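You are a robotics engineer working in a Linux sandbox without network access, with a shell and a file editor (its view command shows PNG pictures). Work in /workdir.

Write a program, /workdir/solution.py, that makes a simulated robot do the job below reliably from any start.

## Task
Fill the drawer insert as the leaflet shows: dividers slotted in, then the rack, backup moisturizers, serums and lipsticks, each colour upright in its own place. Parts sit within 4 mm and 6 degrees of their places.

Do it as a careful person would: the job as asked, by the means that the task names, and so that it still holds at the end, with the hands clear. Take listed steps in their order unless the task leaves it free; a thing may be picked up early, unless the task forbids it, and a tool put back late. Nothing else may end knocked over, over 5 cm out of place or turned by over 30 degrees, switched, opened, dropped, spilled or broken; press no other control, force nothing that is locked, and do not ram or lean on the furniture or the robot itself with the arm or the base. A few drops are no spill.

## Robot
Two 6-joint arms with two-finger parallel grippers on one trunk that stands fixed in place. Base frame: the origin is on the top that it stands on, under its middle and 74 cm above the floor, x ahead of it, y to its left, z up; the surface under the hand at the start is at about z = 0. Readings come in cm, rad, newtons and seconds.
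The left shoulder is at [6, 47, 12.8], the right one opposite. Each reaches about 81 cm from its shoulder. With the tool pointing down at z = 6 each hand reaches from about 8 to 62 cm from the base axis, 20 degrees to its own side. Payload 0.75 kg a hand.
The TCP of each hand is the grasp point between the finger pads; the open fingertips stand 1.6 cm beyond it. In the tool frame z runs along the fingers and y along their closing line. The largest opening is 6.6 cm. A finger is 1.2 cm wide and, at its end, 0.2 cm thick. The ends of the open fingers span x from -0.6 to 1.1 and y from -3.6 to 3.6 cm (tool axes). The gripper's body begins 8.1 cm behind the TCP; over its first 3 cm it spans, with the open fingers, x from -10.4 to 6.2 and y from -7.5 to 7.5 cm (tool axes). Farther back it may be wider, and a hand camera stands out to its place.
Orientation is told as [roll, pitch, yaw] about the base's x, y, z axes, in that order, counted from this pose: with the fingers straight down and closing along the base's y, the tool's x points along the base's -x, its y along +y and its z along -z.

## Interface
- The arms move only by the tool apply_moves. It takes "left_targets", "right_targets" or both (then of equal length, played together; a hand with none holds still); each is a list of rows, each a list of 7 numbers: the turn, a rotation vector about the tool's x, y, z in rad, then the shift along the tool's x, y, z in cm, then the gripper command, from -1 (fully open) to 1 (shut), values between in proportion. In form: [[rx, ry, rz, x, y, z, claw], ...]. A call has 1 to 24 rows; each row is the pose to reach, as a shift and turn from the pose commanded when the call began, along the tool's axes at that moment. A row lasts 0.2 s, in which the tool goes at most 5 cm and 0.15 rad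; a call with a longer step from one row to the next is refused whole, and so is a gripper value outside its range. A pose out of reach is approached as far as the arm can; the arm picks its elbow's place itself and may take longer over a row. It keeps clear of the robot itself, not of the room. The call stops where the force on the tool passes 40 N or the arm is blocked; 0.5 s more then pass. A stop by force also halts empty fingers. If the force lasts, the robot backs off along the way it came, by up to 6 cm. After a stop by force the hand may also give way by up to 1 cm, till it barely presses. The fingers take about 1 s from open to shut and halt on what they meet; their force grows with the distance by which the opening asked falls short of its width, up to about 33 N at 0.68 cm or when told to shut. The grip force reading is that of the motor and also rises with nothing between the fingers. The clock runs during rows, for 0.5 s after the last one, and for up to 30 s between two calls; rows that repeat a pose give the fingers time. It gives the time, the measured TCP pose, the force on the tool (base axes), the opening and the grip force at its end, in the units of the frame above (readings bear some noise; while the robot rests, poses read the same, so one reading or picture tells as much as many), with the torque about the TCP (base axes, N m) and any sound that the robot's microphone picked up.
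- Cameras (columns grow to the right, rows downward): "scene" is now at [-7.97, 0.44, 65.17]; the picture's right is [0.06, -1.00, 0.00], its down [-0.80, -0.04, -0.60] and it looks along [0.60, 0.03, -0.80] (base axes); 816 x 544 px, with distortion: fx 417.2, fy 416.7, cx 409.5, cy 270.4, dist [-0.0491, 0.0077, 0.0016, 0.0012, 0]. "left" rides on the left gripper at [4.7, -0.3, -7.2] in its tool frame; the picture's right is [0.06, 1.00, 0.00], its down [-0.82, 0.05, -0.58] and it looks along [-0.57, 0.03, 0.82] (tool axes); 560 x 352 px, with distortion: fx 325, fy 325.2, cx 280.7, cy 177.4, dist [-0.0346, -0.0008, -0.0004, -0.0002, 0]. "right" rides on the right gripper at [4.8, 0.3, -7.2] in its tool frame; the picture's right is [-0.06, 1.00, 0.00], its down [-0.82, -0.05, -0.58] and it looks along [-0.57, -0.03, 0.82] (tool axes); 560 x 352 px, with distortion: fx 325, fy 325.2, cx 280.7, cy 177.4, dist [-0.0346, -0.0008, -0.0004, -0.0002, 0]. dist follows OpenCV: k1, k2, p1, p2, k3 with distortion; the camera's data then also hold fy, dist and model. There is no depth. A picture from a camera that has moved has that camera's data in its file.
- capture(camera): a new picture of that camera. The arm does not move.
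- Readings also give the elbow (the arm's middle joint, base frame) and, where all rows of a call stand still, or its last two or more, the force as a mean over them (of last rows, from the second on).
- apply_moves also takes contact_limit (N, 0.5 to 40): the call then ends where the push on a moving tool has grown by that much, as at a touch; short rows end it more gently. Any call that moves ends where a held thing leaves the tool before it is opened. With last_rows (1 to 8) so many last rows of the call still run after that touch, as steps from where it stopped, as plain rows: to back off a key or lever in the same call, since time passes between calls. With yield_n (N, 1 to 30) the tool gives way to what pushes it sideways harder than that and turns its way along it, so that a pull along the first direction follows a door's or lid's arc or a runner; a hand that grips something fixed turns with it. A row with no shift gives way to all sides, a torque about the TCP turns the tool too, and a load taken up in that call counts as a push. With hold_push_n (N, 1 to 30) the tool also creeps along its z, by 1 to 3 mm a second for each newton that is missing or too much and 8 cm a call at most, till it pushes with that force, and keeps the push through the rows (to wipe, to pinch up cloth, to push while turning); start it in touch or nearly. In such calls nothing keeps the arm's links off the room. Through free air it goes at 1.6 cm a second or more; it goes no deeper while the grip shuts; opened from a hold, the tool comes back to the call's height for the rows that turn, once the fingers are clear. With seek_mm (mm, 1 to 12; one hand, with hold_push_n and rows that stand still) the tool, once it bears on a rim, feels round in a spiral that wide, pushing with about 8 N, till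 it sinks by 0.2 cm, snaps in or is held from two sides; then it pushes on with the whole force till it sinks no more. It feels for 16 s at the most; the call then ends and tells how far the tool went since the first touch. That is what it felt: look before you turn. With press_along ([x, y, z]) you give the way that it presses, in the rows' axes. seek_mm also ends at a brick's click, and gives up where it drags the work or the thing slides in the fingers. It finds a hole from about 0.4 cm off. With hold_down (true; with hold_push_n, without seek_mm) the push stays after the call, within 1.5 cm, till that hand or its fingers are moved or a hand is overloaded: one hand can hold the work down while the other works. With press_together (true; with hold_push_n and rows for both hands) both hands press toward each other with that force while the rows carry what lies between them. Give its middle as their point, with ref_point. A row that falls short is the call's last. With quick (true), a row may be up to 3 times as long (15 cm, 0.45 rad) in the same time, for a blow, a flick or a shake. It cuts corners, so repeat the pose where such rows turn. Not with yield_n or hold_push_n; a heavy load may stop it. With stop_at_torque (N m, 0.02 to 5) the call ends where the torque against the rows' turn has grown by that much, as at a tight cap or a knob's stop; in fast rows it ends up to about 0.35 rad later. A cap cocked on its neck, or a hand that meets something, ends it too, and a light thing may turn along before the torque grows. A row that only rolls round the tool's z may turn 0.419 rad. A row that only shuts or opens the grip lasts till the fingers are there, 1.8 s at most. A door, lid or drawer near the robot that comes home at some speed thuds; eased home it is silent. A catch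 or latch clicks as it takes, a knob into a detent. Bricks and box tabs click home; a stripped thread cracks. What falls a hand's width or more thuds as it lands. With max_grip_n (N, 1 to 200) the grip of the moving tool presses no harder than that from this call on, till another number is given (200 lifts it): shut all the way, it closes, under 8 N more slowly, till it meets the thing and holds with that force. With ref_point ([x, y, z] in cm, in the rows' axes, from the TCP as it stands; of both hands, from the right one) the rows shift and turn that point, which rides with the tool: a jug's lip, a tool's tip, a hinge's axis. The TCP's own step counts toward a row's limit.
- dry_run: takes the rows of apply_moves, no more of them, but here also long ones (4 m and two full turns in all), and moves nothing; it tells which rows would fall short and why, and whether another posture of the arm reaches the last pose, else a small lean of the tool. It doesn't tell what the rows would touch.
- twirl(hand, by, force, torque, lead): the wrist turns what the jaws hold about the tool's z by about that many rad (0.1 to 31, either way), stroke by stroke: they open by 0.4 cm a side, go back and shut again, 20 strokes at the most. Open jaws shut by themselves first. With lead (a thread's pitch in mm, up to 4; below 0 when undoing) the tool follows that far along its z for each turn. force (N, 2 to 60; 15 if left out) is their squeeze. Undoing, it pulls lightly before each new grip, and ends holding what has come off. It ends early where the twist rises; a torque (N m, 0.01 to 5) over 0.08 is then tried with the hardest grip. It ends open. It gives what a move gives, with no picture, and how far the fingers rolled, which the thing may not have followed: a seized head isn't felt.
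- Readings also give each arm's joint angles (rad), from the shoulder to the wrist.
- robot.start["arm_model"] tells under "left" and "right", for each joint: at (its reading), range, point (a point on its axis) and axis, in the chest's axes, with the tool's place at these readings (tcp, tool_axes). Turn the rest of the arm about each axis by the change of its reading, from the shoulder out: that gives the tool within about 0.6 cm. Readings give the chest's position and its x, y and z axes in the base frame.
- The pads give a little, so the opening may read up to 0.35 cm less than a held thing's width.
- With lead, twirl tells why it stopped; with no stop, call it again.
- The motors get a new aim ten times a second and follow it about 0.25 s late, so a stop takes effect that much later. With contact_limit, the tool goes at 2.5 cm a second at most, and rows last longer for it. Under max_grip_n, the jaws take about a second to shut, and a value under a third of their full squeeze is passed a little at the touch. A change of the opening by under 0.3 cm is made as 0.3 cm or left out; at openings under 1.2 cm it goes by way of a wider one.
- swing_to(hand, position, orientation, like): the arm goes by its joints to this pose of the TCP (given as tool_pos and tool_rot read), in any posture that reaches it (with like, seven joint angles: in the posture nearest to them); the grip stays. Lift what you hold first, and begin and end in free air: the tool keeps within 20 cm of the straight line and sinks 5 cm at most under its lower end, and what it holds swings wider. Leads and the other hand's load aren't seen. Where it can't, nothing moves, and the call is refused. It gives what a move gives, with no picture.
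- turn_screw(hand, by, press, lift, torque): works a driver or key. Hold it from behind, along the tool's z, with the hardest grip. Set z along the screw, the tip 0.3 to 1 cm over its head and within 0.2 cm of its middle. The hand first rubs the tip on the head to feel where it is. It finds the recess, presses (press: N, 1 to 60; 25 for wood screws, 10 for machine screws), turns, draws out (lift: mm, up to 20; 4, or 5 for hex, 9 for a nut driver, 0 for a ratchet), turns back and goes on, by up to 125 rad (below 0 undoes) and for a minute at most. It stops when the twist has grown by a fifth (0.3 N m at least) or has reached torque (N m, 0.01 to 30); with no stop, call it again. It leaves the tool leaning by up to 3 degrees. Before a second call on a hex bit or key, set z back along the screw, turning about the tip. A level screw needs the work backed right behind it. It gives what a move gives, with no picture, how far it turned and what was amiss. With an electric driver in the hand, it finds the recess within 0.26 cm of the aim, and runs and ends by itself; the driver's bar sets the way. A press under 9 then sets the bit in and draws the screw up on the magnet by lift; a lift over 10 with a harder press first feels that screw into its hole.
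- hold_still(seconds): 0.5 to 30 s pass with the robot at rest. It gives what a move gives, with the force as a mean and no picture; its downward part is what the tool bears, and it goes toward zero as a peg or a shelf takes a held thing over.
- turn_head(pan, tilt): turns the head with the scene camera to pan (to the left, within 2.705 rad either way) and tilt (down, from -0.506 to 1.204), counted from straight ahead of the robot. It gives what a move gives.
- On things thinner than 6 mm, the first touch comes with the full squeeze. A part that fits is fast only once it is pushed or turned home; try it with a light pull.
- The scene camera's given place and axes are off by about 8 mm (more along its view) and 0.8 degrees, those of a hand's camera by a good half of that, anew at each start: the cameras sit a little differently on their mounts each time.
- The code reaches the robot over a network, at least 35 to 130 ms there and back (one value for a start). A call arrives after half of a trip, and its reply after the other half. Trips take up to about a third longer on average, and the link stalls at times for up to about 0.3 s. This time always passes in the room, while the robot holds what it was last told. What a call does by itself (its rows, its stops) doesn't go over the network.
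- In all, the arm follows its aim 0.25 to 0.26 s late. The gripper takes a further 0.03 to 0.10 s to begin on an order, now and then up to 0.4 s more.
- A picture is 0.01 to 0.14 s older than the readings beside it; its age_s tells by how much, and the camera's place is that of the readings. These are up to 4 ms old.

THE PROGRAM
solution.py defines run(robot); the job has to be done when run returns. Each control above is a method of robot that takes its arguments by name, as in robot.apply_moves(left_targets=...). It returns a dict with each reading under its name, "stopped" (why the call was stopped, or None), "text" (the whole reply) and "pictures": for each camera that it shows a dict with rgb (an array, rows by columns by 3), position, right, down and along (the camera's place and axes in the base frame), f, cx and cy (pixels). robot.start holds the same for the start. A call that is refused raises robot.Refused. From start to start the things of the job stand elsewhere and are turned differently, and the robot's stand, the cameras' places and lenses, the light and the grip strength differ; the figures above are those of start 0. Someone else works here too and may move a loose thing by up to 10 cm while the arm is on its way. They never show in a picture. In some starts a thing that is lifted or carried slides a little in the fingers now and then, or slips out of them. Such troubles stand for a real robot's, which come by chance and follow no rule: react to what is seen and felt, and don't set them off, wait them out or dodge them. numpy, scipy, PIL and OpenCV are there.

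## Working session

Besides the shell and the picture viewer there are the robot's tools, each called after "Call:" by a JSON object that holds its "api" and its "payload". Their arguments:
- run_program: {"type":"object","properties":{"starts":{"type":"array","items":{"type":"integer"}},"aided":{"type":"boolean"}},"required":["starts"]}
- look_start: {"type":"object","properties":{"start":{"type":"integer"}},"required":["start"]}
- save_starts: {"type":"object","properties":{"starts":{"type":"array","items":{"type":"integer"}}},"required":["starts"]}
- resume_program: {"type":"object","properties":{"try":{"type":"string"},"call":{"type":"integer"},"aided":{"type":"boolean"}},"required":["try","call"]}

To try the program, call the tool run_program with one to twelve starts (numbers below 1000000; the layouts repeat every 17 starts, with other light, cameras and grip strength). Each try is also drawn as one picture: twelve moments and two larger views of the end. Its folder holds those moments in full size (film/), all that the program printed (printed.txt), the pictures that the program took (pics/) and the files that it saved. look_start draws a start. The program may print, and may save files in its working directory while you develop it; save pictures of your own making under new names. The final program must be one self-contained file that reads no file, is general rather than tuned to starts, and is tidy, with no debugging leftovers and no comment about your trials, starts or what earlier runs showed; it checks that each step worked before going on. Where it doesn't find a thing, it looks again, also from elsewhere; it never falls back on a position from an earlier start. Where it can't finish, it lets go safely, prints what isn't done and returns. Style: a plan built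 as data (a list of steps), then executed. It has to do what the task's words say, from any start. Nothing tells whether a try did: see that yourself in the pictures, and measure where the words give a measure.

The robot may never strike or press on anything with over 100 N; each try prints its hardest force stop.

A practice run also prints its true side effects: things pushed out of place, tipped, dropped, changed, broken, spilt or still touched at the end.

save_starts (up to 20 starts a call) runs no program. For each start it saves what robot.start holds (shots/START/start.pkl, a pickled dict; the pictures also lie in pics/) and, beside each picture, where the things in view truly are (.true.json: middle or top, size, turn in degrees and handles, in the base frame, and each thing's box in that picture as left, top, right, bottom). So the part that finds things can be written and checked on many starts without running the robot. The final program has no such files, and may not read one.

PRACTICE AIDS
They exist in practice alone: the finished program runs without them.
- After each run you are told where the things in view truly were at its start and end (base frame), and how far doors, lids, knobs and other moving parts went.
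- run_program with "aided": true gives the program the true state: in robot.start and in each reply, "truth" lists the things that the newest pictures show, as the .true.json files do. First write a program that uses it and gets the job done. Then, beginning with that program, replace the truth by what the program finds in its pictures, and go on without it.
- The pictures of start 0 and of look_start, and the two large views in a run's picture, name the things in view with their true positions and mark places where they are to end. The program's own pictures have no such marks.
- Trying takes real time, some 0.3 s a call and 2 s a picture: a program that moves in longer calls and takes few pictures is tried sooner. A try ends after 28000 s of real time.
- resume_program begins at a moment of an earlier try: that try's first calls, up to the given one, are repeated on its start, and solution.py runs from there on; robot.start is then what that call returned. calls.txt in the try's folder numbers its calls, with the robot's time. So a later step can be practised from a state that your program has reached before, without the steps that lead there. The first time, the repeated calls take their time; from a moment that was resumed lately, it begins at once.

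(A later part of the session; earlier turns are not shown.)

```bash
cd /workdir; cat src/a_geometry.py src/b_models.py src/b_parts.py
```

```text
from collections import namedtuple

import cv2
import numpy as np
from scipy.spatial.transform import Rotation

# ----------------------------------------------------------------------------
# Poses (4 x 4 matrices, cm and rad)
# ----------------------------------------------------------------------------

UP = np.array([0.0, 0.0, 1.0])
TOOL_DOWN = np.diag([-1.0, 1.0, -1.0])


def rot_x(a):
    c, s = np.cos(a), np.sin(a)
    return np.array([[1.0, 0, 0], [0, c, -s], [0, s, c]])


def rot_y(a):
    c, s = np.cos(a), np.sin(a)
    return np.array([[c, 0, s], [0, 1.0, 0], [-s, 0, c]])


def rot_z(a):
    c, s = np.cos(a), np.sin(a)
    return np.array([[c, -s, 0], [s, c, 0], [0, 0, 1.0]])


def rot_exp(w):
    return cv2.Rodrigues(np.array(w, float))[0]


def rot_log(R):
    return Rotation.from_matrix(R).as_rotvec()


def pose(p=(0, 0, 0), R=None):
    T = np.eye(4)
    T[:3, 3] = p
    if R is not None:
        T[:3, :3] = R
    return T


def inverse(T):
    return pose(-T[:3, :3].T @ T[:3, 3], T[:3, :3].T)


def apply(T, points):
    return np.asarray(points, float) @ T[:3, :3].T + T[:3, 3]


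def shifted(T, d):
    return pose(T[:3, 3] + d, T[:3, :3])


def nudged(T, d):
    """T shifted by d[:3] and turned about its origin by d[3:], both in the outer axes."""
    return pose(T[:3, 3] + d[:3], rot_exp(d[3:]) @ T[:3, :3])


def offset(T, base):
    """The nudge that takes base to T."""
    return np.r_[T[:3, 3] - base[:3, 3], rot_log(T[:3, :3] @ base[:3, :3].T)]


def lever(r):
    """Carries a nudge over to a point that lies r from the first one."""
    M = np.eye(6)
    M[:3, 3:] = [[0, r[2], -r[1]], [-r[2], 0, r[0]], [r[1], -r[0], 0]]
    return M


def unit(v):
    v = np.asarray(v, float)
    return v / np.maximum(np.linalg.norm(v, axis=-1, keepdims=True), 1e-12)


def norm(v):
    return float(np.linalg.norm(v))


def wrap(a):
    return (a + np.pi) % (2 * np.pi) - np.pi


def heading(v):
    return float(np.arctan2(v[1], v[0]))


def angle_between(a, b):
    return float(np.arccos(np.clip(unit(a) @ unit(b), -1, 1)))


def turn_onto(a, b):
    """The shortest rotation that takes direction a to direction b."""
    axis = np.cross(a, b)
    if norm(axis) < 1e-9:
        axis = np.cross(a, [0.6, 0.8, 0.1])
    return rot_exp(unit(axis) * angle_between(a, b))


def spread(shift, turn):
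    """A covariance of a nudge from its standard deviations."""
    return np.diag(np.r_[np.ones(3) * shift, np.ones(3) * turn] ** 2)


# ----------------------------------------------------------------------------
# What the things look like
# ----------------------------------------------------------------------------


def tones(rgb):
    """Log brightness, yellowness and redness: their differences don't depend on the light."""
    r, g, b = np.moveaxis(np.log(np.asarray(rgb, np.float32) + 12), -1, 0)
    return np.stack([(r + g + b) / 3, (r + g) / 2 - b, r - g], -1)


# The three tones of each material next to the grey mat, and how far they stray.
COLOURS = {
    'unknown': ((0.1, 0.08, 0.04), (0.8, 0.3, 0.25)),
    'table': ((0.35, 0.19, 0.14), (0.18, 0.05, 0.04)),
    'mat': ((0.0, 0.02, 0.01), (0.22, 0.04, 0.03)),
    'wood': ((0.3, 0.3, 0.14), (0.13, 0.05, 0.03)),
    'groove': ((-0.2, 0.33, 0.15), (0.4, 0.1, 0.05)),
    'label': ((-0.3, -0.08, -0.19), (0.2, 0.08, 0.08)),
    'divider': ((0.55, 0.0, 0.0), (0.2, 0.07, 0.04)),
    'holder': ((0.0, 0.3, 0.2), (0.25, 0.08, 0.06)),
    'rack': ((0.55, 0.03, 0.01), (0.15, 0.04, 0.03)),
    'hole': ((0.1, 0.06, 0.02), (0.35, 0.08, 0.06)),
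    'robot': ((-0.85, -0.03, -0.02), (0.35, 0.08, 0.06)),
    'gold': ((0.2, 0.3, 0.1), (0.3, 0.15, 0.1)),
    'steel': ((0.2, 0.03, 0.0), (0.3, 0.08, 0.05)),
    'rubber': ((0.55, -0.02, 0.0), (0.2, 0.06, 0.04)),
    'white jar': ((0.5, 0.0, 0.0), (0.2, 0.06, 0.04)),
    'blue jar': ((-0.4, -0.6, -0.4), (0.25, 0.2, 0.15)),
    'pink jar': ((0.25, 0.0, 0.25), (0.2, 0.08, 0.1)),
    'green jar': ((-0.25, 0.1, -0.5), (0.25, 0.12, 0.15)),
    'brown serum': ((-0.4, 0.6, 0.45), (0.3, 0.2, 0.15)),
    'black serum': ((-0.7, 0.0, 0.0), (0.35, 0.1, 0.08)),
    'yellow serum': ((0.0, 0.8, 0.15), (0.25, 0.25, 0.1)),
    'teal serum': ((-0.15, -0.3, -0.5), (0.25, 0.15, 0.2)),
    'red lipstick': ((-0.3, 0.4, 0.9), (0.3, 0.2, 0.25)),
    'pink lipstick': ((0.25, 0.0, 0.4), (0.25, 0.1, 0.15)),
    'orange lipstick': ((0.0, 0.7, 0.5), (0.25, 0.2, 0.15)),
    'purple lipstick': ((-0.3, -0.4, 0.35), (0.3, 0.15, 0.15)),
    'black lipstick': ((-0.75, 0.0, 0.0), (0.35, 0.1, 0.08)),
}
MATERIAL = {name: k for k, name in enumerate(COLOURS)}
TONES = np.array([c for c, _ in COLOURS.values()])
TONE_SPREADS = np.array([s for _, s in COLOURS.values()])
TONE_NOISE = np.array([0.025, 0.03, 0.025])
SIDE_SHADE = 0.3
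DROP_SHADE = 0.15


def block(material, x, y, z, x_end=None, y_end=None):
    """A box from its ranges. It tapers where other ranges are given for the end of its z range."""
    ends = [(z[0], x, y), (z[1], x_end or x, y_end or y)]
    ends.sort(key=lambda end: end[0])
    corners = [[[(a, b, level) for b in sorted(ys)] for a in sorted(xs)] for level, xs, ys in ends]
    return np.array(corners, float), MATERIAL[material]


def cone(material, z, radius, end_radius=None, x=0.0, y=0.0):
    """A cylinder or cone along z."""
    return np.array([x, y, z[0], z[1], radius, end_radius or radius], float), MATERIAL[material]


class Shape:
    """A solid made of blocks and cones."""

    GRAIN = 0.12

    def __init__(self, *solids):
        blocks, cones = ([s for s in solids if s[0].ndim == n] for n in (4, 1))
        self.corners = np.array([s[0] for s in blocks]).reshape(-1, 2, 2, 2, 3)
        self.cones = np.array([s[0] for s in cones]).reshape(-1, 6)
        self.block_materials, self.cone_materials = (np.array([s[1] for s in group], int) for group in (blocks, cones))
        self.planes = np.array([self._faces(c) for c in self.corners]).reshape(-1, 6, 4)
        points = list(self.corners.reshape(-1, 3))
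        for x, y, z0, z1, r0, r1 in self.cones:
            points += [(x - r0, y - r0, z0), (x + r0, y + r0, z0), (x - r1, y - r1, z1), (x + r1, y + r1, z1)]
        self.low, self.high = np.min(points, 0), np.max(points, 0)
        self.middle, self.radius = (self.low + self.high) / 2, norm(self.high - self.low) / 2
        self._fixed = None

    @staticmethod
    def _faces(corners):
        planes = []
        for axis in range(3):
            for side in (0, 1):
                face = np.take(corners, side, axis)
                normal = unit(np.cross(face[1, 1] - face[0, 0], face[1, 0] - face[0, 1]))
                normal *= np.sign(normal @ (face.mean((0, 1)) - corners.mean((0, 1, 2))))
                planes.append(np.r_[normal, normal @ face[0, 0]])
        return planes

    def _line(self, a, b):
        count = max(1, int(round(norm(b - a) / self.GRAIN)))
        t = (np.arange(count)[:, None] + 0.5) / count
        return a + t * (b - a), np.tile((b - a) / count, (count, 1))

    def _sharp_edges(self):
        for corners in self.corners:
            for axis in range(3):
                for a, b in zip(*np.moveaxis(corners, axis, 0).reshape(2, 4, 3)):
                    if norm(b - a) > 0.25:
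                        yield self._line(a, b)
        for x, y, z, r in dict.fromkeys((x, y, z, r) for x, y, *zr in self.cones for z, r in zip(zr[:2], zr[2:])):
            count = max(6, int(2 * np.pi * r / self.GRAIN))
            a = np.arange(count) * 2 * np.pi / count
            yield (np.c_[x + r * np.cos(a), y + r * np.sin(a), z + 0 * a],
                   np.c_[-np.sin(a), np.cos(a), 0 * a] * 2 * np.pi * r / count)

    def outline(self, eye):
        """Points on all edges and on the flanks as seen from eye, and the step along each."""
        if self._fixed is None:
            self._fixed = tuple(np.concatenate(x) for x in zip(*self._sharp_edges()))
        parts = [self._fixed]
        for x, y, z0, z1, r0, r1 in self.cones:
            level = (r0 + (r1 - r0) * (eye[2] - z0) / (z1 - z0)) / max(np.hypot(eye[0] - x, eye[1] - y), 1e-6)
            if abs(level) < 1 and z1 - z0 > 0.1:
                for a in heading(eye - [x, y, 0]) + np.array([1, -1]) * np.arccos(level):
                    out = np.array([np.cos(a), np.sin(a), 0])
                    parts.append(self._line([x, y, z0] + out * (r0 + 0.004), [x, y, z1] + out * (r1 + 0.004)))
        return tuple(np.concatenate(x) for x in zip(*parts))

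    def skin(self, spacing):
        """Points all over the surface."""
        def steps(length):
            return np.linspace(0, 1, int(np.ceil(length / spacing)) + 1)

        points = []
        for corners in self.corners:
            grid = corners
            for axis in range(3):
                a, b = np.moveaxis(grid, axis, 0)
                t = steps(np.linalg.norm(b - a, axis=-1).max())[:, None, None, None]
                grid = np.moveaxis(a + t * (b - a), 0, axis)
            outside = np.ones(grid.shape[:3], bool)
            outside[1:-1, 1:-1, 1:-1] = False
            points.append(grid[outside])
        for x, y, z0, z1, r0, r1 in self.cones:
            rings = [(z0 + t * (z1 - z0), r0 + t * (r1 - r0)) for t in steps(z1 - z0)]
            rings += [(z, t * r) for z, r in ((z0, r0), (z1, r1)) for t in steps(r)[:-1]]
            for z, r in rings:
                a = steps(2 * np.pi * r) * 2 * np.pi
                points.append(np.c_[x + r * np.cos(a), y + r * np.sin(a), z + 0 * a])
        return np.concatenate(points)

    def _hit_blocks(self, origin, rays):
        normals = self.planes[..., :3]
        closing = (rays @ normals.reshape(-1, 3).T).reshape(len(rays), -1, 6)
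        closing[np.abs(closing) < 1e-9] = 1e-9
        t = (self.planes[..., 3] - normals @ origin) / closing
        entries = np.where(closing < 0, t, -np.inf)
        enter, leave = entries.max(2), np.where(closing > 0, t, np.inf).min(2)
        enter = np.where((enter <= leave) & (enter > 0), enter, np.inf)
        rows, first = np.arange(len(rays)), enter.argmin(1)
        return enter[rows, first], self.block_materials[first], normals[first, entries[rows, first].argmax(1)]

    def _hit_cones(self, origin, rays):
        cx, cy, z0, z1, r0, r1 = self.cones.T
        slope = (r1 - r0) / (z1 - z0)
        ox, oy, r = origin[0] - cx, origin[1] - cy, r0 + slope * (origin[2] - z0)
        dx, dy, dz = (rays[:, k, None] for k in range(3))
        dz = np.where(np.abs(dz) < 1e-9, 1e-9, dz)
        a = dx * dx + dy * dy - (slope * dz) ** 2
        a = np.where(np.abs(a) < 1e-12, 1e-12, a)
        b = ox * dx + oy * dy - r * slope * dz
        disc = b * b - a * (ox * ox + oy * oy - r * r)
        side = (-b - np.sqrt(np.maximum(disc, 0))) / a
        z = origin[2] + side * dz
        side = np.where((disc > 0) & (side > 0) & (z >= z0) & (z <= z1), side, np.inf)
        cap = (np.where(dz < 0, z1, z0) - origin[2]) / dz
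        inside = (ox + cap * dx) ** 2 + (oy + cap * dy) ** 2 <= np.where(dz < 0, r1, r0) ** 2
        cap = np.where(inside & (cap > 0), cap, np.inf)
        enter = np.minimum(side, cap)
        rows, first = np.arange(len(rays)), enter.argmin(1)
        depth = enter[rows, first]
        at = origin + rays * np.where(np.isfinite(depth), depth, 0)[:, None]
        outward = unit(np.c_[unit(at[:, :2] - self.cones[first, :2]), -slope[first]])
        on_cap = cap[rows, first] < side[rows, first]
        return depth, self.cone_materials[first], np.where(on_cap[:, None], UP * -np.sign(dz), outward)

    def hits(self, origin, rays):
        """Distance, material and surface normal where the rays meet the blocks, and the cones."""
        if len(self.corners):
            yield self._hit_blocks(origin, rays)
        if len(self.cones):
            yield self._hit_cones(origin, rays)


Placed = namedtuple('Placed', 'shape T')


def cast(scene, origin, rays):
    """What the rays meet first in a list of placed shapes: distance, material, normal and index."""
    n = len(rays)
    depth, material = np.full(n, np.inf), np.full(n, MATERIAL['unknown'])
    normal, owner = np.tile(UP, (n, 1)), np.full(n, -1)
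    for index, (shape, T) in enumerate(scene):
        R = T[:3, :3]
        to_middle = apply(T, shape.middle) - origin
        near = np.flatnonzero(to_middle @ to_middle - (rays @ to_middle) ** 2 < shape.radius ** 2)
        if len(near):
            for t, kind, facing in shape.hits((origin - T[:3, 3]) @ R, rays[near] @ R):
                closer = t < depth[near]
                at = near[closer]
                depth[at], material[at], normal[at], owner[at] = t[closer], kind[closer], facing[closer] @ R.T, index
    return depth, material, normal, owner


# Every part has its origin under its middle. The insert's x points to its back wall.
PAINT = 0.004
RIM, FLOOR = 3.7, 0.8
OUTER, INNER = (10.3, 14.9), (9.42, 14.0)
GROOVE_DEPTH, GROOVE_HALF = 0.41, 0.237
LONG_GROOVES, SHORT_GROOVES = (2.755, -3.24), (7.1, 0.0, -7.1)


def insert_shape():
    (X, Y), (x, y), tall, deep = OUTER, INNER, (0.07, RIM), (FLOOR, RIM + PAINT)
    solids = [block('wood', (-x, x), (-y, y), (0.07, FLOOR)), block('label', (-X - 0.03, -X), (-4.82, 4.82), (0.87, 2.96))]
    for s in (1, -1):
        solids += [block('wood', (s * x, s * X), (-Y, Y), tall), block('wood', (-X, X), (s * y, s * Y), tall)]
        solids += [block('groove', (g - GROOVE_HALF, g + GROOVE_HALF), (s * (y - PAINT), s * (y + GROOVE_DEPTH)), deep)
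                   for g in LONG_GROOVES]
    solids += [block('groove', (x - PAINT, x + GROOVE_DEPTH), (g - GROOVE_HALF, g + GROOVE_HALF), deep) for g in SHORT_GROOVES]
    return Shape(*solids)
```

```bash
cd /workdir; cat src/c_beliefs.py src/d_vision.py
```

```text
# ----------------------------------------------------------------------------
# Uncertain frames: arms, cameras and things share one covariance
# ----------------------------------------------------------------------------


class Beliefs:
    def __init__(self):
        self.frames, self.cov = [], np.zeros((0, 0))

    def enrol(self, frame):
        self.frames.append(frame)
        self.cov = np.pad(self.cov, (0, 6))
        return slice(len(self.cov) - 6, len(self.cov))

    def correct(self, change):
        for frame in self.frames:
            if change[frame.slot].any():
                frame.correct(change[frame.slot])

    def save(self):
        return self.cov.copy(), [(frame.parent, frame.local) for frame in self.frames]

    def restore(self, saved):
        self.cov = saved[0].copy()
        for frame, (parent, local) in zip(self.frames, saved[1]):
            frame.parent, frame.local = parent, local

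    def doubt(self, frame, base=None):
        """The covariance of a frame's pose, in the base axes, as seen from another frame."""
        J = frame.jacobian()
        if base is not None:
            J = J - lever(frame.T[:3, 3] - base.T[:3, 3]) @ base.jacobian()
        return J @ self.cov @ J.T


class Frame:
    """A pose relative to a parent frame. Its state is a nudge in the parent's axes."""

    def __init__(self, beliefs, parent=None, local=None, doubt=None, shape=None):
        self.beliefs, self.parent, self.shape = beliefs, parent, shape
        self.local = pose() if local is None else local
        self.slot = beliefs.enrol(self)
        if doubt is not None:
            self.loosen(doubt)

    @property
    def T(self):
        return self.local if self.parent is None else self.parent.T @ self.local

    def correct(self, change):
        self.local = nudged(self.local, change)

    def _inherited(self, parent):
        if parent is None:
            return np.zeros((6, len(self.beliefs.cov))), np.eye(6)
        T = parent.T
        return lever(self.T[:3, 3] - T[:3, 3]) @ parent.jacobian(), np.kron(np.eye(2), T[:3, :3])

    def jacobian(self):
        """How the frame is nudged in the base axes by the states of all frames."""
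        J, axes = self._inherited(self.parent)
        J[:, self.slot] += axes
        return J

    def loosen(self, doubt):
        self.beliefs.cov[self.slot, self.slot] += doubt

    def fade(self, kept, doubt):
        """Keeps only a share of what is known, and draws the rest anew from doubt."""
        cov = self.beliefs.cov
        cov[self.slot] *= kept
        cov[:, self.slot] *= kept
        self.loosen((1 - kept ** 2) * doubt)

    def reset(self, local, doubt, parent=None):
        self.parent, self.local = parent, local
        self.fade(0.0, doubt)

    def attach(self, parent):
        """From now on the frame rides with this parent, or rests if there is none."""
        inherited, axes = self._inherited(parent)
        change = np.eye(len(self.beliefs.cov))
        change[self.slot] = axes.T @ (self.jacobian() - inherited)
        self.beliefs.cov = change @ self.beliefs.cov @ change.T
        self.local, self.parent = (self.T if parent is None else inverse(parent.T) @ self.T), parent


# ----------------------------------------------------------------------------
# Pictures, and fitting the models' edges to them
# ----------------------------------------------------------------------------


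def told_pose(picture):
    u, _, vt = np.linalg.svd(np.array([picture[k] for k in ('right', 'down', 'along')], float).T)
    return pose(picture['position'], u @ vt)


class View:
    """A picture, and the frame of the camera that took it."""

    def __init__(self, picture, frame):
        self.frame = frame
        self.rgb = np.asarray(picture['rgb'], np.float32)
        self.smooth = cv2.GaussianBlur(self.rgb, (0, 0), 0.6)
        self.size = np.array(self.rgb.shape[1::-1])
        self.focal = np.array([picture['f'], picture.get('fy', picture['f'])], float)
        self.centre = np.array([picture['cx'], picture['cy']], float)
        self.dist = np.array(picture.get('dist', np.zeros(5)), float)

    @property
    def T(self):
        return self.frame.T

    def _bend(self, xy):
        k1, k2, p1, p2, k3 = self.dist
        x, y = xy[..., 0], xy[..., 1]
        r2 = np.minimum(x * x + y * y, 3.0)
        k = 1 + r2 * (k1 + r2 * (k2 + r2 * k3))
        return np.stack([x * k + 2 * p1 * x * y + p2 * (r2 + 2 * x * x),
                         y * k + p1 * (r2 + 2 * y * y) + 2 * p2 * x * y], -1)

    def project(self, points):
        """Pixels and depths of points of the base frame."""
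        c = apply(inverse(self.T), points)
        z = c[..., 2]
        return self._bend(c[..., :2] / np.maximum(z, 0.3)[..., None]) * self.focal + self.centre, z

    def rays(self, pixels):
        want = (np.asarray(pixels, float) - self.centre) / self.focal
        xy = want.copy()
        for _ in range(6):
            xy += want - self._bend(xy)
        return unit(np.concatenate([xy, np.ones_like(xy[..., :1])], -1)) @ self.T[:3, :3].T

    def shows(self, pixels, depth, margin=3):
        return (depth > 1) & np.all((pixels > margin) & (pixels < self.size - 1 - margin), -1)

    def sample(self, pixels, image=None):
        image = self.smooth if image is None else image
        flat = np.asarray(pixels, np.float32).reshape(-1, 2)
        count = len(flat)
        flat = np.concatenate([flat, np.zeros((512 - count % 512, 2), np.float32)]).reshape(-1, 512, 2)
        out = cv2.remap(image, flat, None, cv2.INTER_LINEAR, borderMode=cv2.BORDER_REPLICATE)
        return out.reshape((-1,) + image.shape[2:])[:count].reshape(np.shape(pixels)[:-1] + image.shape[2:])


HOLLOW_TRUST = 0.5


class Edges:
    """Points on the visible edges of a thing, each with the steps in the picture that may be it."""

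    CHOICES = 4

    def __init__(self, view, thing, scene, step=5.0):
        self.view, self.thing = view, thing
        eye = view.T[:3, 3]
        points, tangents = thing.shape.outline(apply(inverse(thing.T), eye))
        pixels, depth = view.project(apply(thing.T, points))
        along = view.project(apply(thing.T, points + tangents))[0] - pixels
        length = np.linalg.norm(along, axis=1)
        keep = view.shows(pixels, depth) & (length > 0.25 * np.linalg.norm(tangents, axis=1) * view.focal[0] / np.maximum(depth, 1))
        keep &= np.diff(np.floor(np.cumsum(np.where(keep, np.minimum(length / step, 1), 0))), prepend=0) > 0
        index = np.flatnonzero(keep)
        pixels, across = pixels[index], unit(along[index]) @ [[0, 1.0], [-1.0, 0]]
        to_point = apply(thing.T, points[index]) - eye
        reach = np.linalg.norm(to_point, axis=1)
        rays = np.concatenate([unit(to_point), view.rays(pixels - 1.3 * across), view.rays(pixels + 1.3 * across)])
        t, material, normal, _ = (np.split(x, 3) for x in cast(scene, eye, rays))
        differs = (material[1] != material[2]) | (np.sum(normal[1] * normal[2], 1) < 0.7)
        drop = np.minimum(t[1], 500) - np.minimum(t[2], 500)
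        drop = np.sign(drop) * (np.abs(drop) > 1.0 + 0.02 * reach)
        keep = (t[0] > reach - 0.06) & (differs | (drop != 0))
        tone = [TONES[material[k]] + np.outer(SIDE_SHADE * (np.maximum(normal[k][:, 2], 0) - 1), [1, 0, 0]) for k in (1, 2)]
        self.index, self.across = index[keep], across[keep]
        self.points = points[self.index]
        self.sides = np.stack([material[1], material[2]], 1)[keep]
        self.change = (tone[1] - tone[0] + np.outer(drop * DROP_SHADE, [1, 0, 0]))[keep]
        self.leeway = (TONE_SPREADS[material[1]] ** 2 + TONE_SPREADS[material[2]] ** 2)[keep]
        self.trust = np.where(t[1] + t[2] < 2 * reach, HOLLOW_TRUST, 1.0)[keep]
        self.leeway[:, 0] += 0.03 * (np.sum((normal[1] - normal[2]) ** 2, 1) + np.abs(drop))[keep]

    def __len__(self):
        return len(self.points)

    def search(self, reach):
        """Finds the steps within reach pixels and how much each looks like the expected one."""
        view, n = self.view, len(self)
        pixels = view.project(apply(self.thing.T, self.points))[0]
        s = np.arange(-reach - 3, reach + 3.1, 0.5)
        line = pixels[:, None] + s[:, None] * self.across[:, None]
        along = (self.across @ [[0, 1.0], [-1.0, 0]])[:, None]
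        profile = sum(view.sample(line + k * along) for k in (-2, -1, 0, 1, 2)) / 5
        slope = np.linalg.norm(profile[:, 7:-5] - profile[:, 5:-7], axis=2)
        tone = tones(profile)
        change = tone[:, 12:] - tone[:, :-12]
        change[..., 0] = tone[:, 10:-2, 0] - tone[:, 2:-10, 0]
        leeway = self.leeway[:, None] + (0.25 * self.change[:, None]) ** 2
        miss = np.sum((change - self.change[:, None]) ** 2 / leeway, 2)
        strength = np.sum((change / TONE_NOISE) ** 2, 2)
        rival = cv2.dilate(slope, np.ones((1, 13), np.uint8))
        crisp = slope - 0.5 * cv2.blur(slope, (13, 1))
        crisp = np.maximum(crisp, 0) ** 2
        weight = (1 + miss / 6) ** -3 * strength / (strength + 9) * crisp / (crisp + 6 + (0.2 * rival) ** 2)
        before, at, after = slope[:, :-2], slope[:, 1:-1], slope[:, 2:]
        peak = (at > before) & (at >= after) & view.shows(line[:, 7:-7], 9.0, 1)
        weight = np.where(peak, weight[:, 1:-1], 0)
        place = s[7:-7] + 0.25 * np.clip((before - after) / np.minimum(before - 2 * at + after, -1e-6), -1, 1)
        best = np.argsort(-weight, 1)[:, :self.CHOICES + reach // 8]
        self.weight = np.take_along_axis(weight, best, 1)
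        self.found = np.take_along_axis(place, best, 1) + np.sum(pixels * self.across, 1)[:, None]

    def misses(self):
        """The distances from the points to the steps found."""
        pixels = self.view.project(apply(self.thing.T, self.points))[0]
        return (self.found - np.sum(pixels * self.across, 1)[:, None]) * self.trust[:, None]

    def slopes(self):
        """How far the points move across their edges with a nudge of the thing, and of the camera."""
        T = self.thing.T
        world = apply(T, self.points)
        pixels = self.view.project(world + np.r_[np.zeros((1, 3)), np.eye(3) * 0.01][:, None])[0]
        level = np.sum(pixels * self.across, 2)
        grad = (level[1:] - level[0]).T / 0.01 * self.trust[:, None]
        return np.c_[grad, np.cross(world - T[:3, 3], grad)], -np.c_[grad, np.cross(world - self.view.T[:3, 3], grad)]

    def support(self, width=1.0):
        """For each point, how well the picture bears it out (0 to 1)."""
        near = np.exp(-0.5 * (self.misses() / width) ** 2)
        return np.max(np.minimum(self.weight * 4, 1) * near, 1)


EDGE_NOISE = 0.9
OUTLIER = 0.02


class Steps:
    """The steps found near all edge points, as a linear problem in unknowns of unit variance."""

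    def __init__(self, miss, weight, J, mean):
        self.miss, self.weight, self.J, self.mean = miss, weight, J, mean

    def settle(self, x, width):
        """Robust least squares in which each point leans on the steps near it."""
        for w in np.r_[np.geomspace(width, 0.8, 7), 0.7, 0.7]:
            r = self.miss - (self.J @ x)[:, None]
            p = self.weight * np.exp(-0.5 * (r / w) ** 2)
            p /= p.sum(1, keepdims=True) + OUTLIER
            noise = max(w, EDGE_NOISE) ** 2
            H = (self.J * p.sum(1)[:, None]).T @ self.J / noise + np.eye(len(x))
            x = x + np.linalg.solve(H, self.J.T @ np.sum(p * r, 1) / noise + self.mean - x)
        return x, H

    def merits(self, tries, width, skip=1):
        r = self.miss[::skip, :, None] - (self.J[::skip] @ tries.T)[:, None]
        p = np.sum(self.weight[::skip, :, None] * np.exp(-0.5 * (r / width) ** 2), 1)
        return 0.5 * skip * np.log1p(p / OUTLIER).sum(0) - 0.5 * np.sum((tries - self.mean) ** 2, 1)

    def solve(self, doubt, share, random):
        """The best of many starts, for points that may be off by doubt pixels."""
        size = len(self.mean)
        starts, width = [np.zeros(size)], float(np.clip(doubt, 1.2, 3.0))
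        if doubt <= 1.2:
            return self.settle(starts[0], width)
        tries = random.normal(size=(int(min(1500, 60 * doubt)), size)) * share
        width = max(1.5, 0.3 * doubt)
        order = np.argsort(-self.merits(tries, width, max(1, len(self.J) // 300)))
        starts += list(tries[order[:int(min(12, 3 + doubt))]])
        results = []
        for _ in range(3):
            results += [self.settle(x, width) for x in starts]
            x, H = results[int(np.argmax(self.merits(np.array([r[0] for r in results]), 0.8)))]
            results, width = [(x, H)], min(width, 2.0)
            loose = np.eye(size) + (H - np.eye(size)) * min(0.1, 0.6 / len(self.J))
            starts = x + random.normal(size=(8, size)) @ np.linalg.cholesky(np.linalg.inv(loose)).T
        return x, H


class Fit:
    """Corrects the beliefs so that the edges of things lie on the edges in pictures.

    pairs lists (view, thing) to match; scene gives the placed shapes that may hide them."""

    def __init__(self, beliefs, pairs, scene, rounds=3, step=5.0):
        frames = list(dict.fromkeys(f for view, thing in pairs for f in (view.frame, thing)))
        A = np.concatenate([f.jacobian() for f in frames])
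        values, vectors = np.linalg.eigh(A @ beliefs.cov @ A.T)
        values, vectors = values[values > 1e-10], vectors[:, values > 1e-10]
        to_states = beliefs.cov @ A.T @ vectors / np.sqrt(values)
        self.nudges = dict(zip(frames, np.split(vectors * np.sqrt(values), len(frames))))
        self.moved, H = np.zeros(len(values)), np.eye(len(values))
        random = np.random.default_rng(0)
        for turn in range(rounds):
            shapes = scene()
            self.edges = [e for e in (Edges(view, thing, shapes, step) for view, thing in pairs) if len(e)]
            if not self.edges:
                break
            doubts = [np.sqrt(np.percentile(np.sum(self._slopes(e) ** 2, 1), 80)) * 0.3 ** turn for e in self.edges]
            for e, doubt in zip(self.edges, doubts):
                e.search(int(np.clip(3 * doubt + 3, 4, 70)))
            x, H = self.steps().solve(max(doubts), 0.4 ** turn, random)
            self.moved += x
            beliefs.correct(to_states @ x)
        beliefs.cov -= to_states @ (np.eye(len(H)) - np.linalg.inv(H)) @ to_states.T

    def _slopes(self, edges):
        by_thing, by_camera = edges.slopes()
        return by_thing @ self.nudges[edges.thing] + by_camera @ self.nudges[edges.view.frame]

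    def steps(self):
        most = max(e.weight.shape[1] for e in self.edges)

        def stack(rows):
            return np.concatenate([np.pad(r, ((0, 0), (0, most - r.shape[1]))) for r in rows])

        return Steps(stack(e.misses() for e in self.edges), stack(e.weight for e in self.edges),
                     np.concatenate([self._slopes(e) for e in self.edges]), -self.moved)

    def support(self, thing=None, view=None):
        """How well the pictures bear out the edges (0 to 1), and how many points were looked at."""
        each = [e.support() for e in self.edges if thing in (None, e.thing) and view in (None, e.view)]
        each = np.concatenate(each + [np.zeros(0)])
        return each.sum() / max(len(each), 1), len(each)
```

```bash
cd /workdir; cat src/e_hand.py src/f_arm.py
```

```text
# ----------------------------------------------------------------------------
# The robot's build
# ----------------------------------------------------------------------------

SHOULDERS = {'left': np.array([6.0, 47.0, 12.8]), 'right': np.array([6.0, -47.0, 12.8])}
UPPER_ARM, FOREARM, WRIST = np.array([5.955, 0.0, 30.0]), 30.0, 19.975
JOINT_LOW = np.array([-3.0, -1.7, 0.45, -2.95, 0.25, -3.0])
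JOINT_HIGH = np.array([3.0, 1.17, 3.0, 2.95, 2.12, 3.0])
FULL_GAP = 6.6


def links(side, q):
    """The frames of the upper arm, the forearm and the tool."""
    upper = pose(SHOULDERS[side], rot_z(q[0]) @ rot_y(q[1]))
    fore = upper @ pose(UPPER_ARM, rot_y(q[2]) @ rot_z(q[3]))
    R = rot_y(q[4]) @ rot_z(q[5])
    return upper, fore, fore @ pose(FOREARM * UP + WRIST * R[:, 2], R)


def forward(side, q):
    return links(side, q)[2]


def joint_nudges(side, q):
    """How each joint nudges the tool."""
    upper, fore, tool = links(side, q)
    wrist = apply(fore, FOREARM * UP)
    axes = np.array([UP, upper[:3, 1], upper[:3, 1], fore[:3, 2], fore[:3, 1], tool[:3, 2]])
    pivots = np.array([upper[:3, 3], upper[:3, 3], fore[:3, 3], wrist, wrist, wrist])
    return np.r_[np.cross(axes, tool[:3, 3] - pivots).T, axes.T]


def backward(side, T):
    """The joint angles for a tool pose; the arm is stretched out where it is too far."""
    w = T[:3, 3] - WRIST * T[:3, 2] - SHOULDERS[side]
    upper, crook = norm(UPPER_ARM), np.arctan2(UPPER_ARM[0], UPPER_ARM[2])
    bend = np.arccos(np.clip((w @ w - upper ** 2 - FOREARM ** 2) / (2 * upper * FOREARM), -1, 1))
    lean = np.arctan2(np.hypot(w[0], w[1]), w[2]) - np.arctan2(FOREARM * np.sin(bend), upper + FOREARM * np.cos(bend))
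    M = (rot_z(heading(w)) @ rot_y(lean + bend)).T @ T[:3, :3]
    return np.array([heading(w), lean - crook, bend + crook, heading(M[:, 2]),
                     np.arccos(np.clip(M[2, 2], -1, 1)), np.arctan2(M[2, 1], -M[2, 0])])


def leeway(q):
    """The least distance of a joint from its limit."""
    return float(np.min(np.minimum(q - JOINT_LOW, JOINT_HIGH - q)))


def read_pose(reply, side):
    roll, pitch, yaw = reply[side + '_tool_rot']
    return pose(reply[side + '_tool_pos'], rot_z(yaw) @ rot_y(pitch) @ rot_x(roll) @ TOOL_DOWN)


class Joints(Frame):
    """The end of an arm. Its state is what the joints' readings are off by."""

    def __init__(self, beliefs, side, doubt):
        super().__init__(beliefs, None, np.zeros(6), doubt)
        self.side, self.q, self._cached = side, np.zeros(6), (None, None, None)

    @property
    def T(self):
        if self._cached[0] is not self.q or self._cached[1] is not self.local:
            self._cached = self.q, self.local, forward(self.side, self.q + self.local)
        return self._cached[2]

    def correct(self, change):
        self.local = self.local + change

    def jacobian(self):
        J = np.zeros((6, len(self.beliefs.cov)))
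        J[:, self.slot] = joint_nudges(self.side, self.q + self.local)
        return J


# A finger in its own frame, whose origin is the inner middle of its tip; and the rest of the hand.
TIP = pose((0.54, 0.0, 1.55), rot_y(0.037))
FINGERS = {s: Shape(block('robot', (-0.51, 0.51), (0.0, s * 0.06), (0.0, -6.4), (-2.6, 1.965), (s * 0.652, s * 3.19)))
           for s in (1, -1)}
KNUCKLES = {s: Shape(block('robot', (-2.7, 2.2), (s * 0.6, s * 3.0), (-6.0, -7.0), (-3.2, 2.7), (s * 0.7, s * 3.0)),
                     block('robot', (-3.2, 2.7), (s * 0.7, s * 3.0), (-7.0, -8.4)),
                     block('robot', (-2.5, 2.0), (s * 0.7, s * 3.0), (-8.4, -10.0))) for s in (1, -1)}
PALM = Shape(block('robot', (-3.0, 3.0), (-7.5, 7.5), (-8.1, -11.2)),
             block('robot', (-3.2, 3.2), (-3.2, 3.2), (-11.2, -23.0)),
             block('robot', (4.0, 6.2), (-1.0, 1.0), (-7.4, -9.4)),
             block('robot', (-11.8, -6.2), (-2.6, 2.6), (-9.0, -14.5)))
LIMBS = (Shape(cone('robot', (-3.0, 32.0), 3.6)), Shape(cone('robot', (-3.0, 33.0), 3.4)))


def finger_pose(sign, gap):
    return shifted(TIP, (0, sign * gap / 2, 0))


def arm_parts(side, q, tool, gap):
    """The placed shapes of an arm."""
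    parts = [Placed(PALM, tool)] + [Placed(*limb) for limb in zip(LIMBS, links(side, q))]
    return parts + [Placed(shapes[s], tool @ finger_pose(s, gap)) for shapes in (FINGERS, KNUCKLES) for s in (1, -1)]


# ----------------------------------------------------------------------------
# Moving an arm
# ----------------------------------------------------------------------------

JOINT_DOUBT = np.diag(np.array([0.025, 0.025, 0.025, 0.06, 0.04, 0.05]) ** 2)
FLEX_DOUBT = spread(0.12, 0.005)
FLEX_REACH = 1.0
MOUNT_DOUBT = spread((0.4, 0.35, 0.5), 0.007)
SHOT_DOUBT = spread(0.015, 0.0007)

# Friction: how far a joint's aim has to lead it, upward and downward.
LEAD_UP = np.array([0.004, 0.006, 0.007, 0.003, 0.004, 0.003])
LEAD_DOWN = np.array([-0.004, -0.017, -0.007, -0.003, -0.004, -0.003])
LEAD_REST = (LEAD_UP + LEAD_DOWN) / 2
STILL = 0.002
ROWS_PER_CALL, ROW_SHIFT, ROW_TURN = 24, 4.0, 0.12


class Trouble(Exception):
    """Something didn't go as planned; the step may be tried again."""


class Arm:
    def __init__(self, robot, beliefs, side):
        self.robot, self.side = robot, side
        self.joints = Joints(beliefs, side, JOINT_DOUBT)
        self.tool = Frame(beliefs, self.joints, doubt=FLEX_DOUBT)
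        self.told_mount = inverse(read_pose(robot.start, side)) @ told_pose(robot.start['pictures'][side])
        self.camera = Frame(beliefs, self.tool, self.told_mount, MOUNT_DOUBT)
        self.shot = Frame(beliefs, self.camera)
        self.fingers = {s: Frame(beliefs, self.tool, shape=shape) for s, shape in FINGERS.items()}
        self.read(robot.start)
        self.aim, self.claw, self.load = self.q + LEAD_REST, -1.0, None

    @property
    def q(self):
        return self.joints.q

    def _update(self, T):
        q = backward(self.side, T)
        kept = np.exp(-norm(q - self.q) / FLEX_REACH)
        self.tool.local = nudged(pose(), kept * offset(self.tool.local, pose()))
        self.tool.fade(kept, FLEX_DOUBT)
        self.joints.q = q

    def read(self, reply):
        self._update(read_pose(reply, self.side))
        self.gap, self.force = reply[self.side + '_finger_gap'], np.array(reply[self.side + '_ft_force'])
        for s, finger in self.fingers.items():
            finger.local = finger_pose(s, self.gap)

    def view(self, picture):
        self._update(told_pose(picture) @ inverse(self.told_mount))
        self.shot.reset(pose(), SHOT_DOUBT, self.camera)
        return View(picture, self.shot)

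    def tool_at(self, q):
        """Where the tool truly is at these joint readings."""
        return forward(self.side, q + self.joints.local) @ self.tool.local

    def solve(self, T):
        """The joint readings at which the tool truly is at T."""
        return backward(self.side, T @ inverse(self.tool.local)) - self.joints.local

    def parts(self, q=None, gap=None):
        q = self.q if q is None else q
        return arm_parts(self.side, q + self.joints.local, self.tool_at(q), self.gap if gap is None else gap)

    def _send(self, aims, **options):
        """Plays joint aims as rows, in as few calls as the limits allow. Returns why it stopped early."""
        aims = list(aims)
        while aims:
            start, rows = inverse(forward(self.side, self.aim)), []
            while aims and len(rows) < ROWS_PER_CALL and (not rows or norm(rows[-1][:3]) < 2.2):
                step = offset(forward(self.side, aims[0]), forward(self.side, self.aim))
                share = 1 / np.ceil(max(norm(step[:3]) / ROW_SHIFT, norm(step[3:]) / ROW_TURN, 1))
                self.aim = aims.pop(0) if share == 1 else self.aim + share * (aims[0] - self.aim)
                T = start @ forward(self.side, self.aim)
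                rows.append(np.r_[rot_log(T[:3, :3]), T[:3, 3], self.claw].tolist())
            reply = self.robot.apply_moves(**{self.side + '_targets': rows}, **options)
            self.read(reply)
            note('move', self.side, len(rows), self.aim, self.q, self.gap, self.force, reply['stopped'], reply['text'])  #DBG
            short = norm(offset(forward(self.side, self.aim), forward(self.side, self.q))[:3]) > 3.0
            if reply['stopped'] or short:
                self.aim = self.q + LEAD_REST
                return reply['stopped'] or 'the arm fell short'
        return None

    def follow(self, path, learn=0.0, **options):
        """Follows a path of joint readings, with the aims leading by the joints' friction.

        learn is the share of the final miss that is put down to a wrong idea of the aim."""
        aims, anchor, lead = [], self.q.copy(), LEAD_REST.copy()
        for q in path:
            change = q - anchor
            pull = np.clip(change / STILL, -1, 1)
            moving = np.abs(pull) == 1
            lead = np.where(moving | (np.abs(lead - LEAD_REST) < (LEAD_UP - LEAD_REST) * 0.999),
                            LEAD_REST + pull * (LEAD_UP - LEAD_REST), lead)
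            anchor = np.where(moving, q, anchor)
            aims.append(q + lead)
        stopped = self._send(aims, **options)
        if stopped:
            raise Trouble(f'the {self.side} arm was stopped: {stopped}')
        self.aim = self.aim + learn * (self.q - path[-1])

    def line(self, T, pace=2.5, start=None):
        """A straight, eased path of the tool, at about pace cm a row."""
        start = self.tool.T if start is None else start
        step = offset(T, start)
        count = int(np.ceil(max(norm(step[:3]), 25 * norm(step[3:])) / pace + 0.5))
        return [self.solve(nudged(start, step * t)) for t in eased(count)]

    def sweep(self, q, start=None):
        """An eased path by the joints."""
        start = self.q if start is None else start
        poses = [forward(self.side, start + t * (q - start)) for t in np.linspace(0, 1, 7)]
        steps = np.array([offset(b, a) for a, b in zip(poses, poses[1:])])
        length = np.sum(np.maximum(np.linalg.norm(steps[:, :3], axis=1) / ROW_SHIFT, np.linalg.norm(steps[:, 3:], axis=1) / ROW_TURN))
        return [start + t * (q - start) for t in eased(int(1.15 * length + 2.5))]

    def set_gap(self, gap, **options):
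        self.claw = float(np.clip(1 - 2 * gap / FULL_GAP, -1, 1))
        self.aim = self.q + LEAD_REST if options.pop('relax', False) else self.aim
        self._send([self.aim] * 2, **options)


def eased(count):
    """Shares of a way, in steps that grow at first and shrink at last."""
    speed = np.minimum(np.minimum(np.arange(count) + 1, count - np.arange(count)), 3)
    return np.cumsum(speed) / speed.sum()
```

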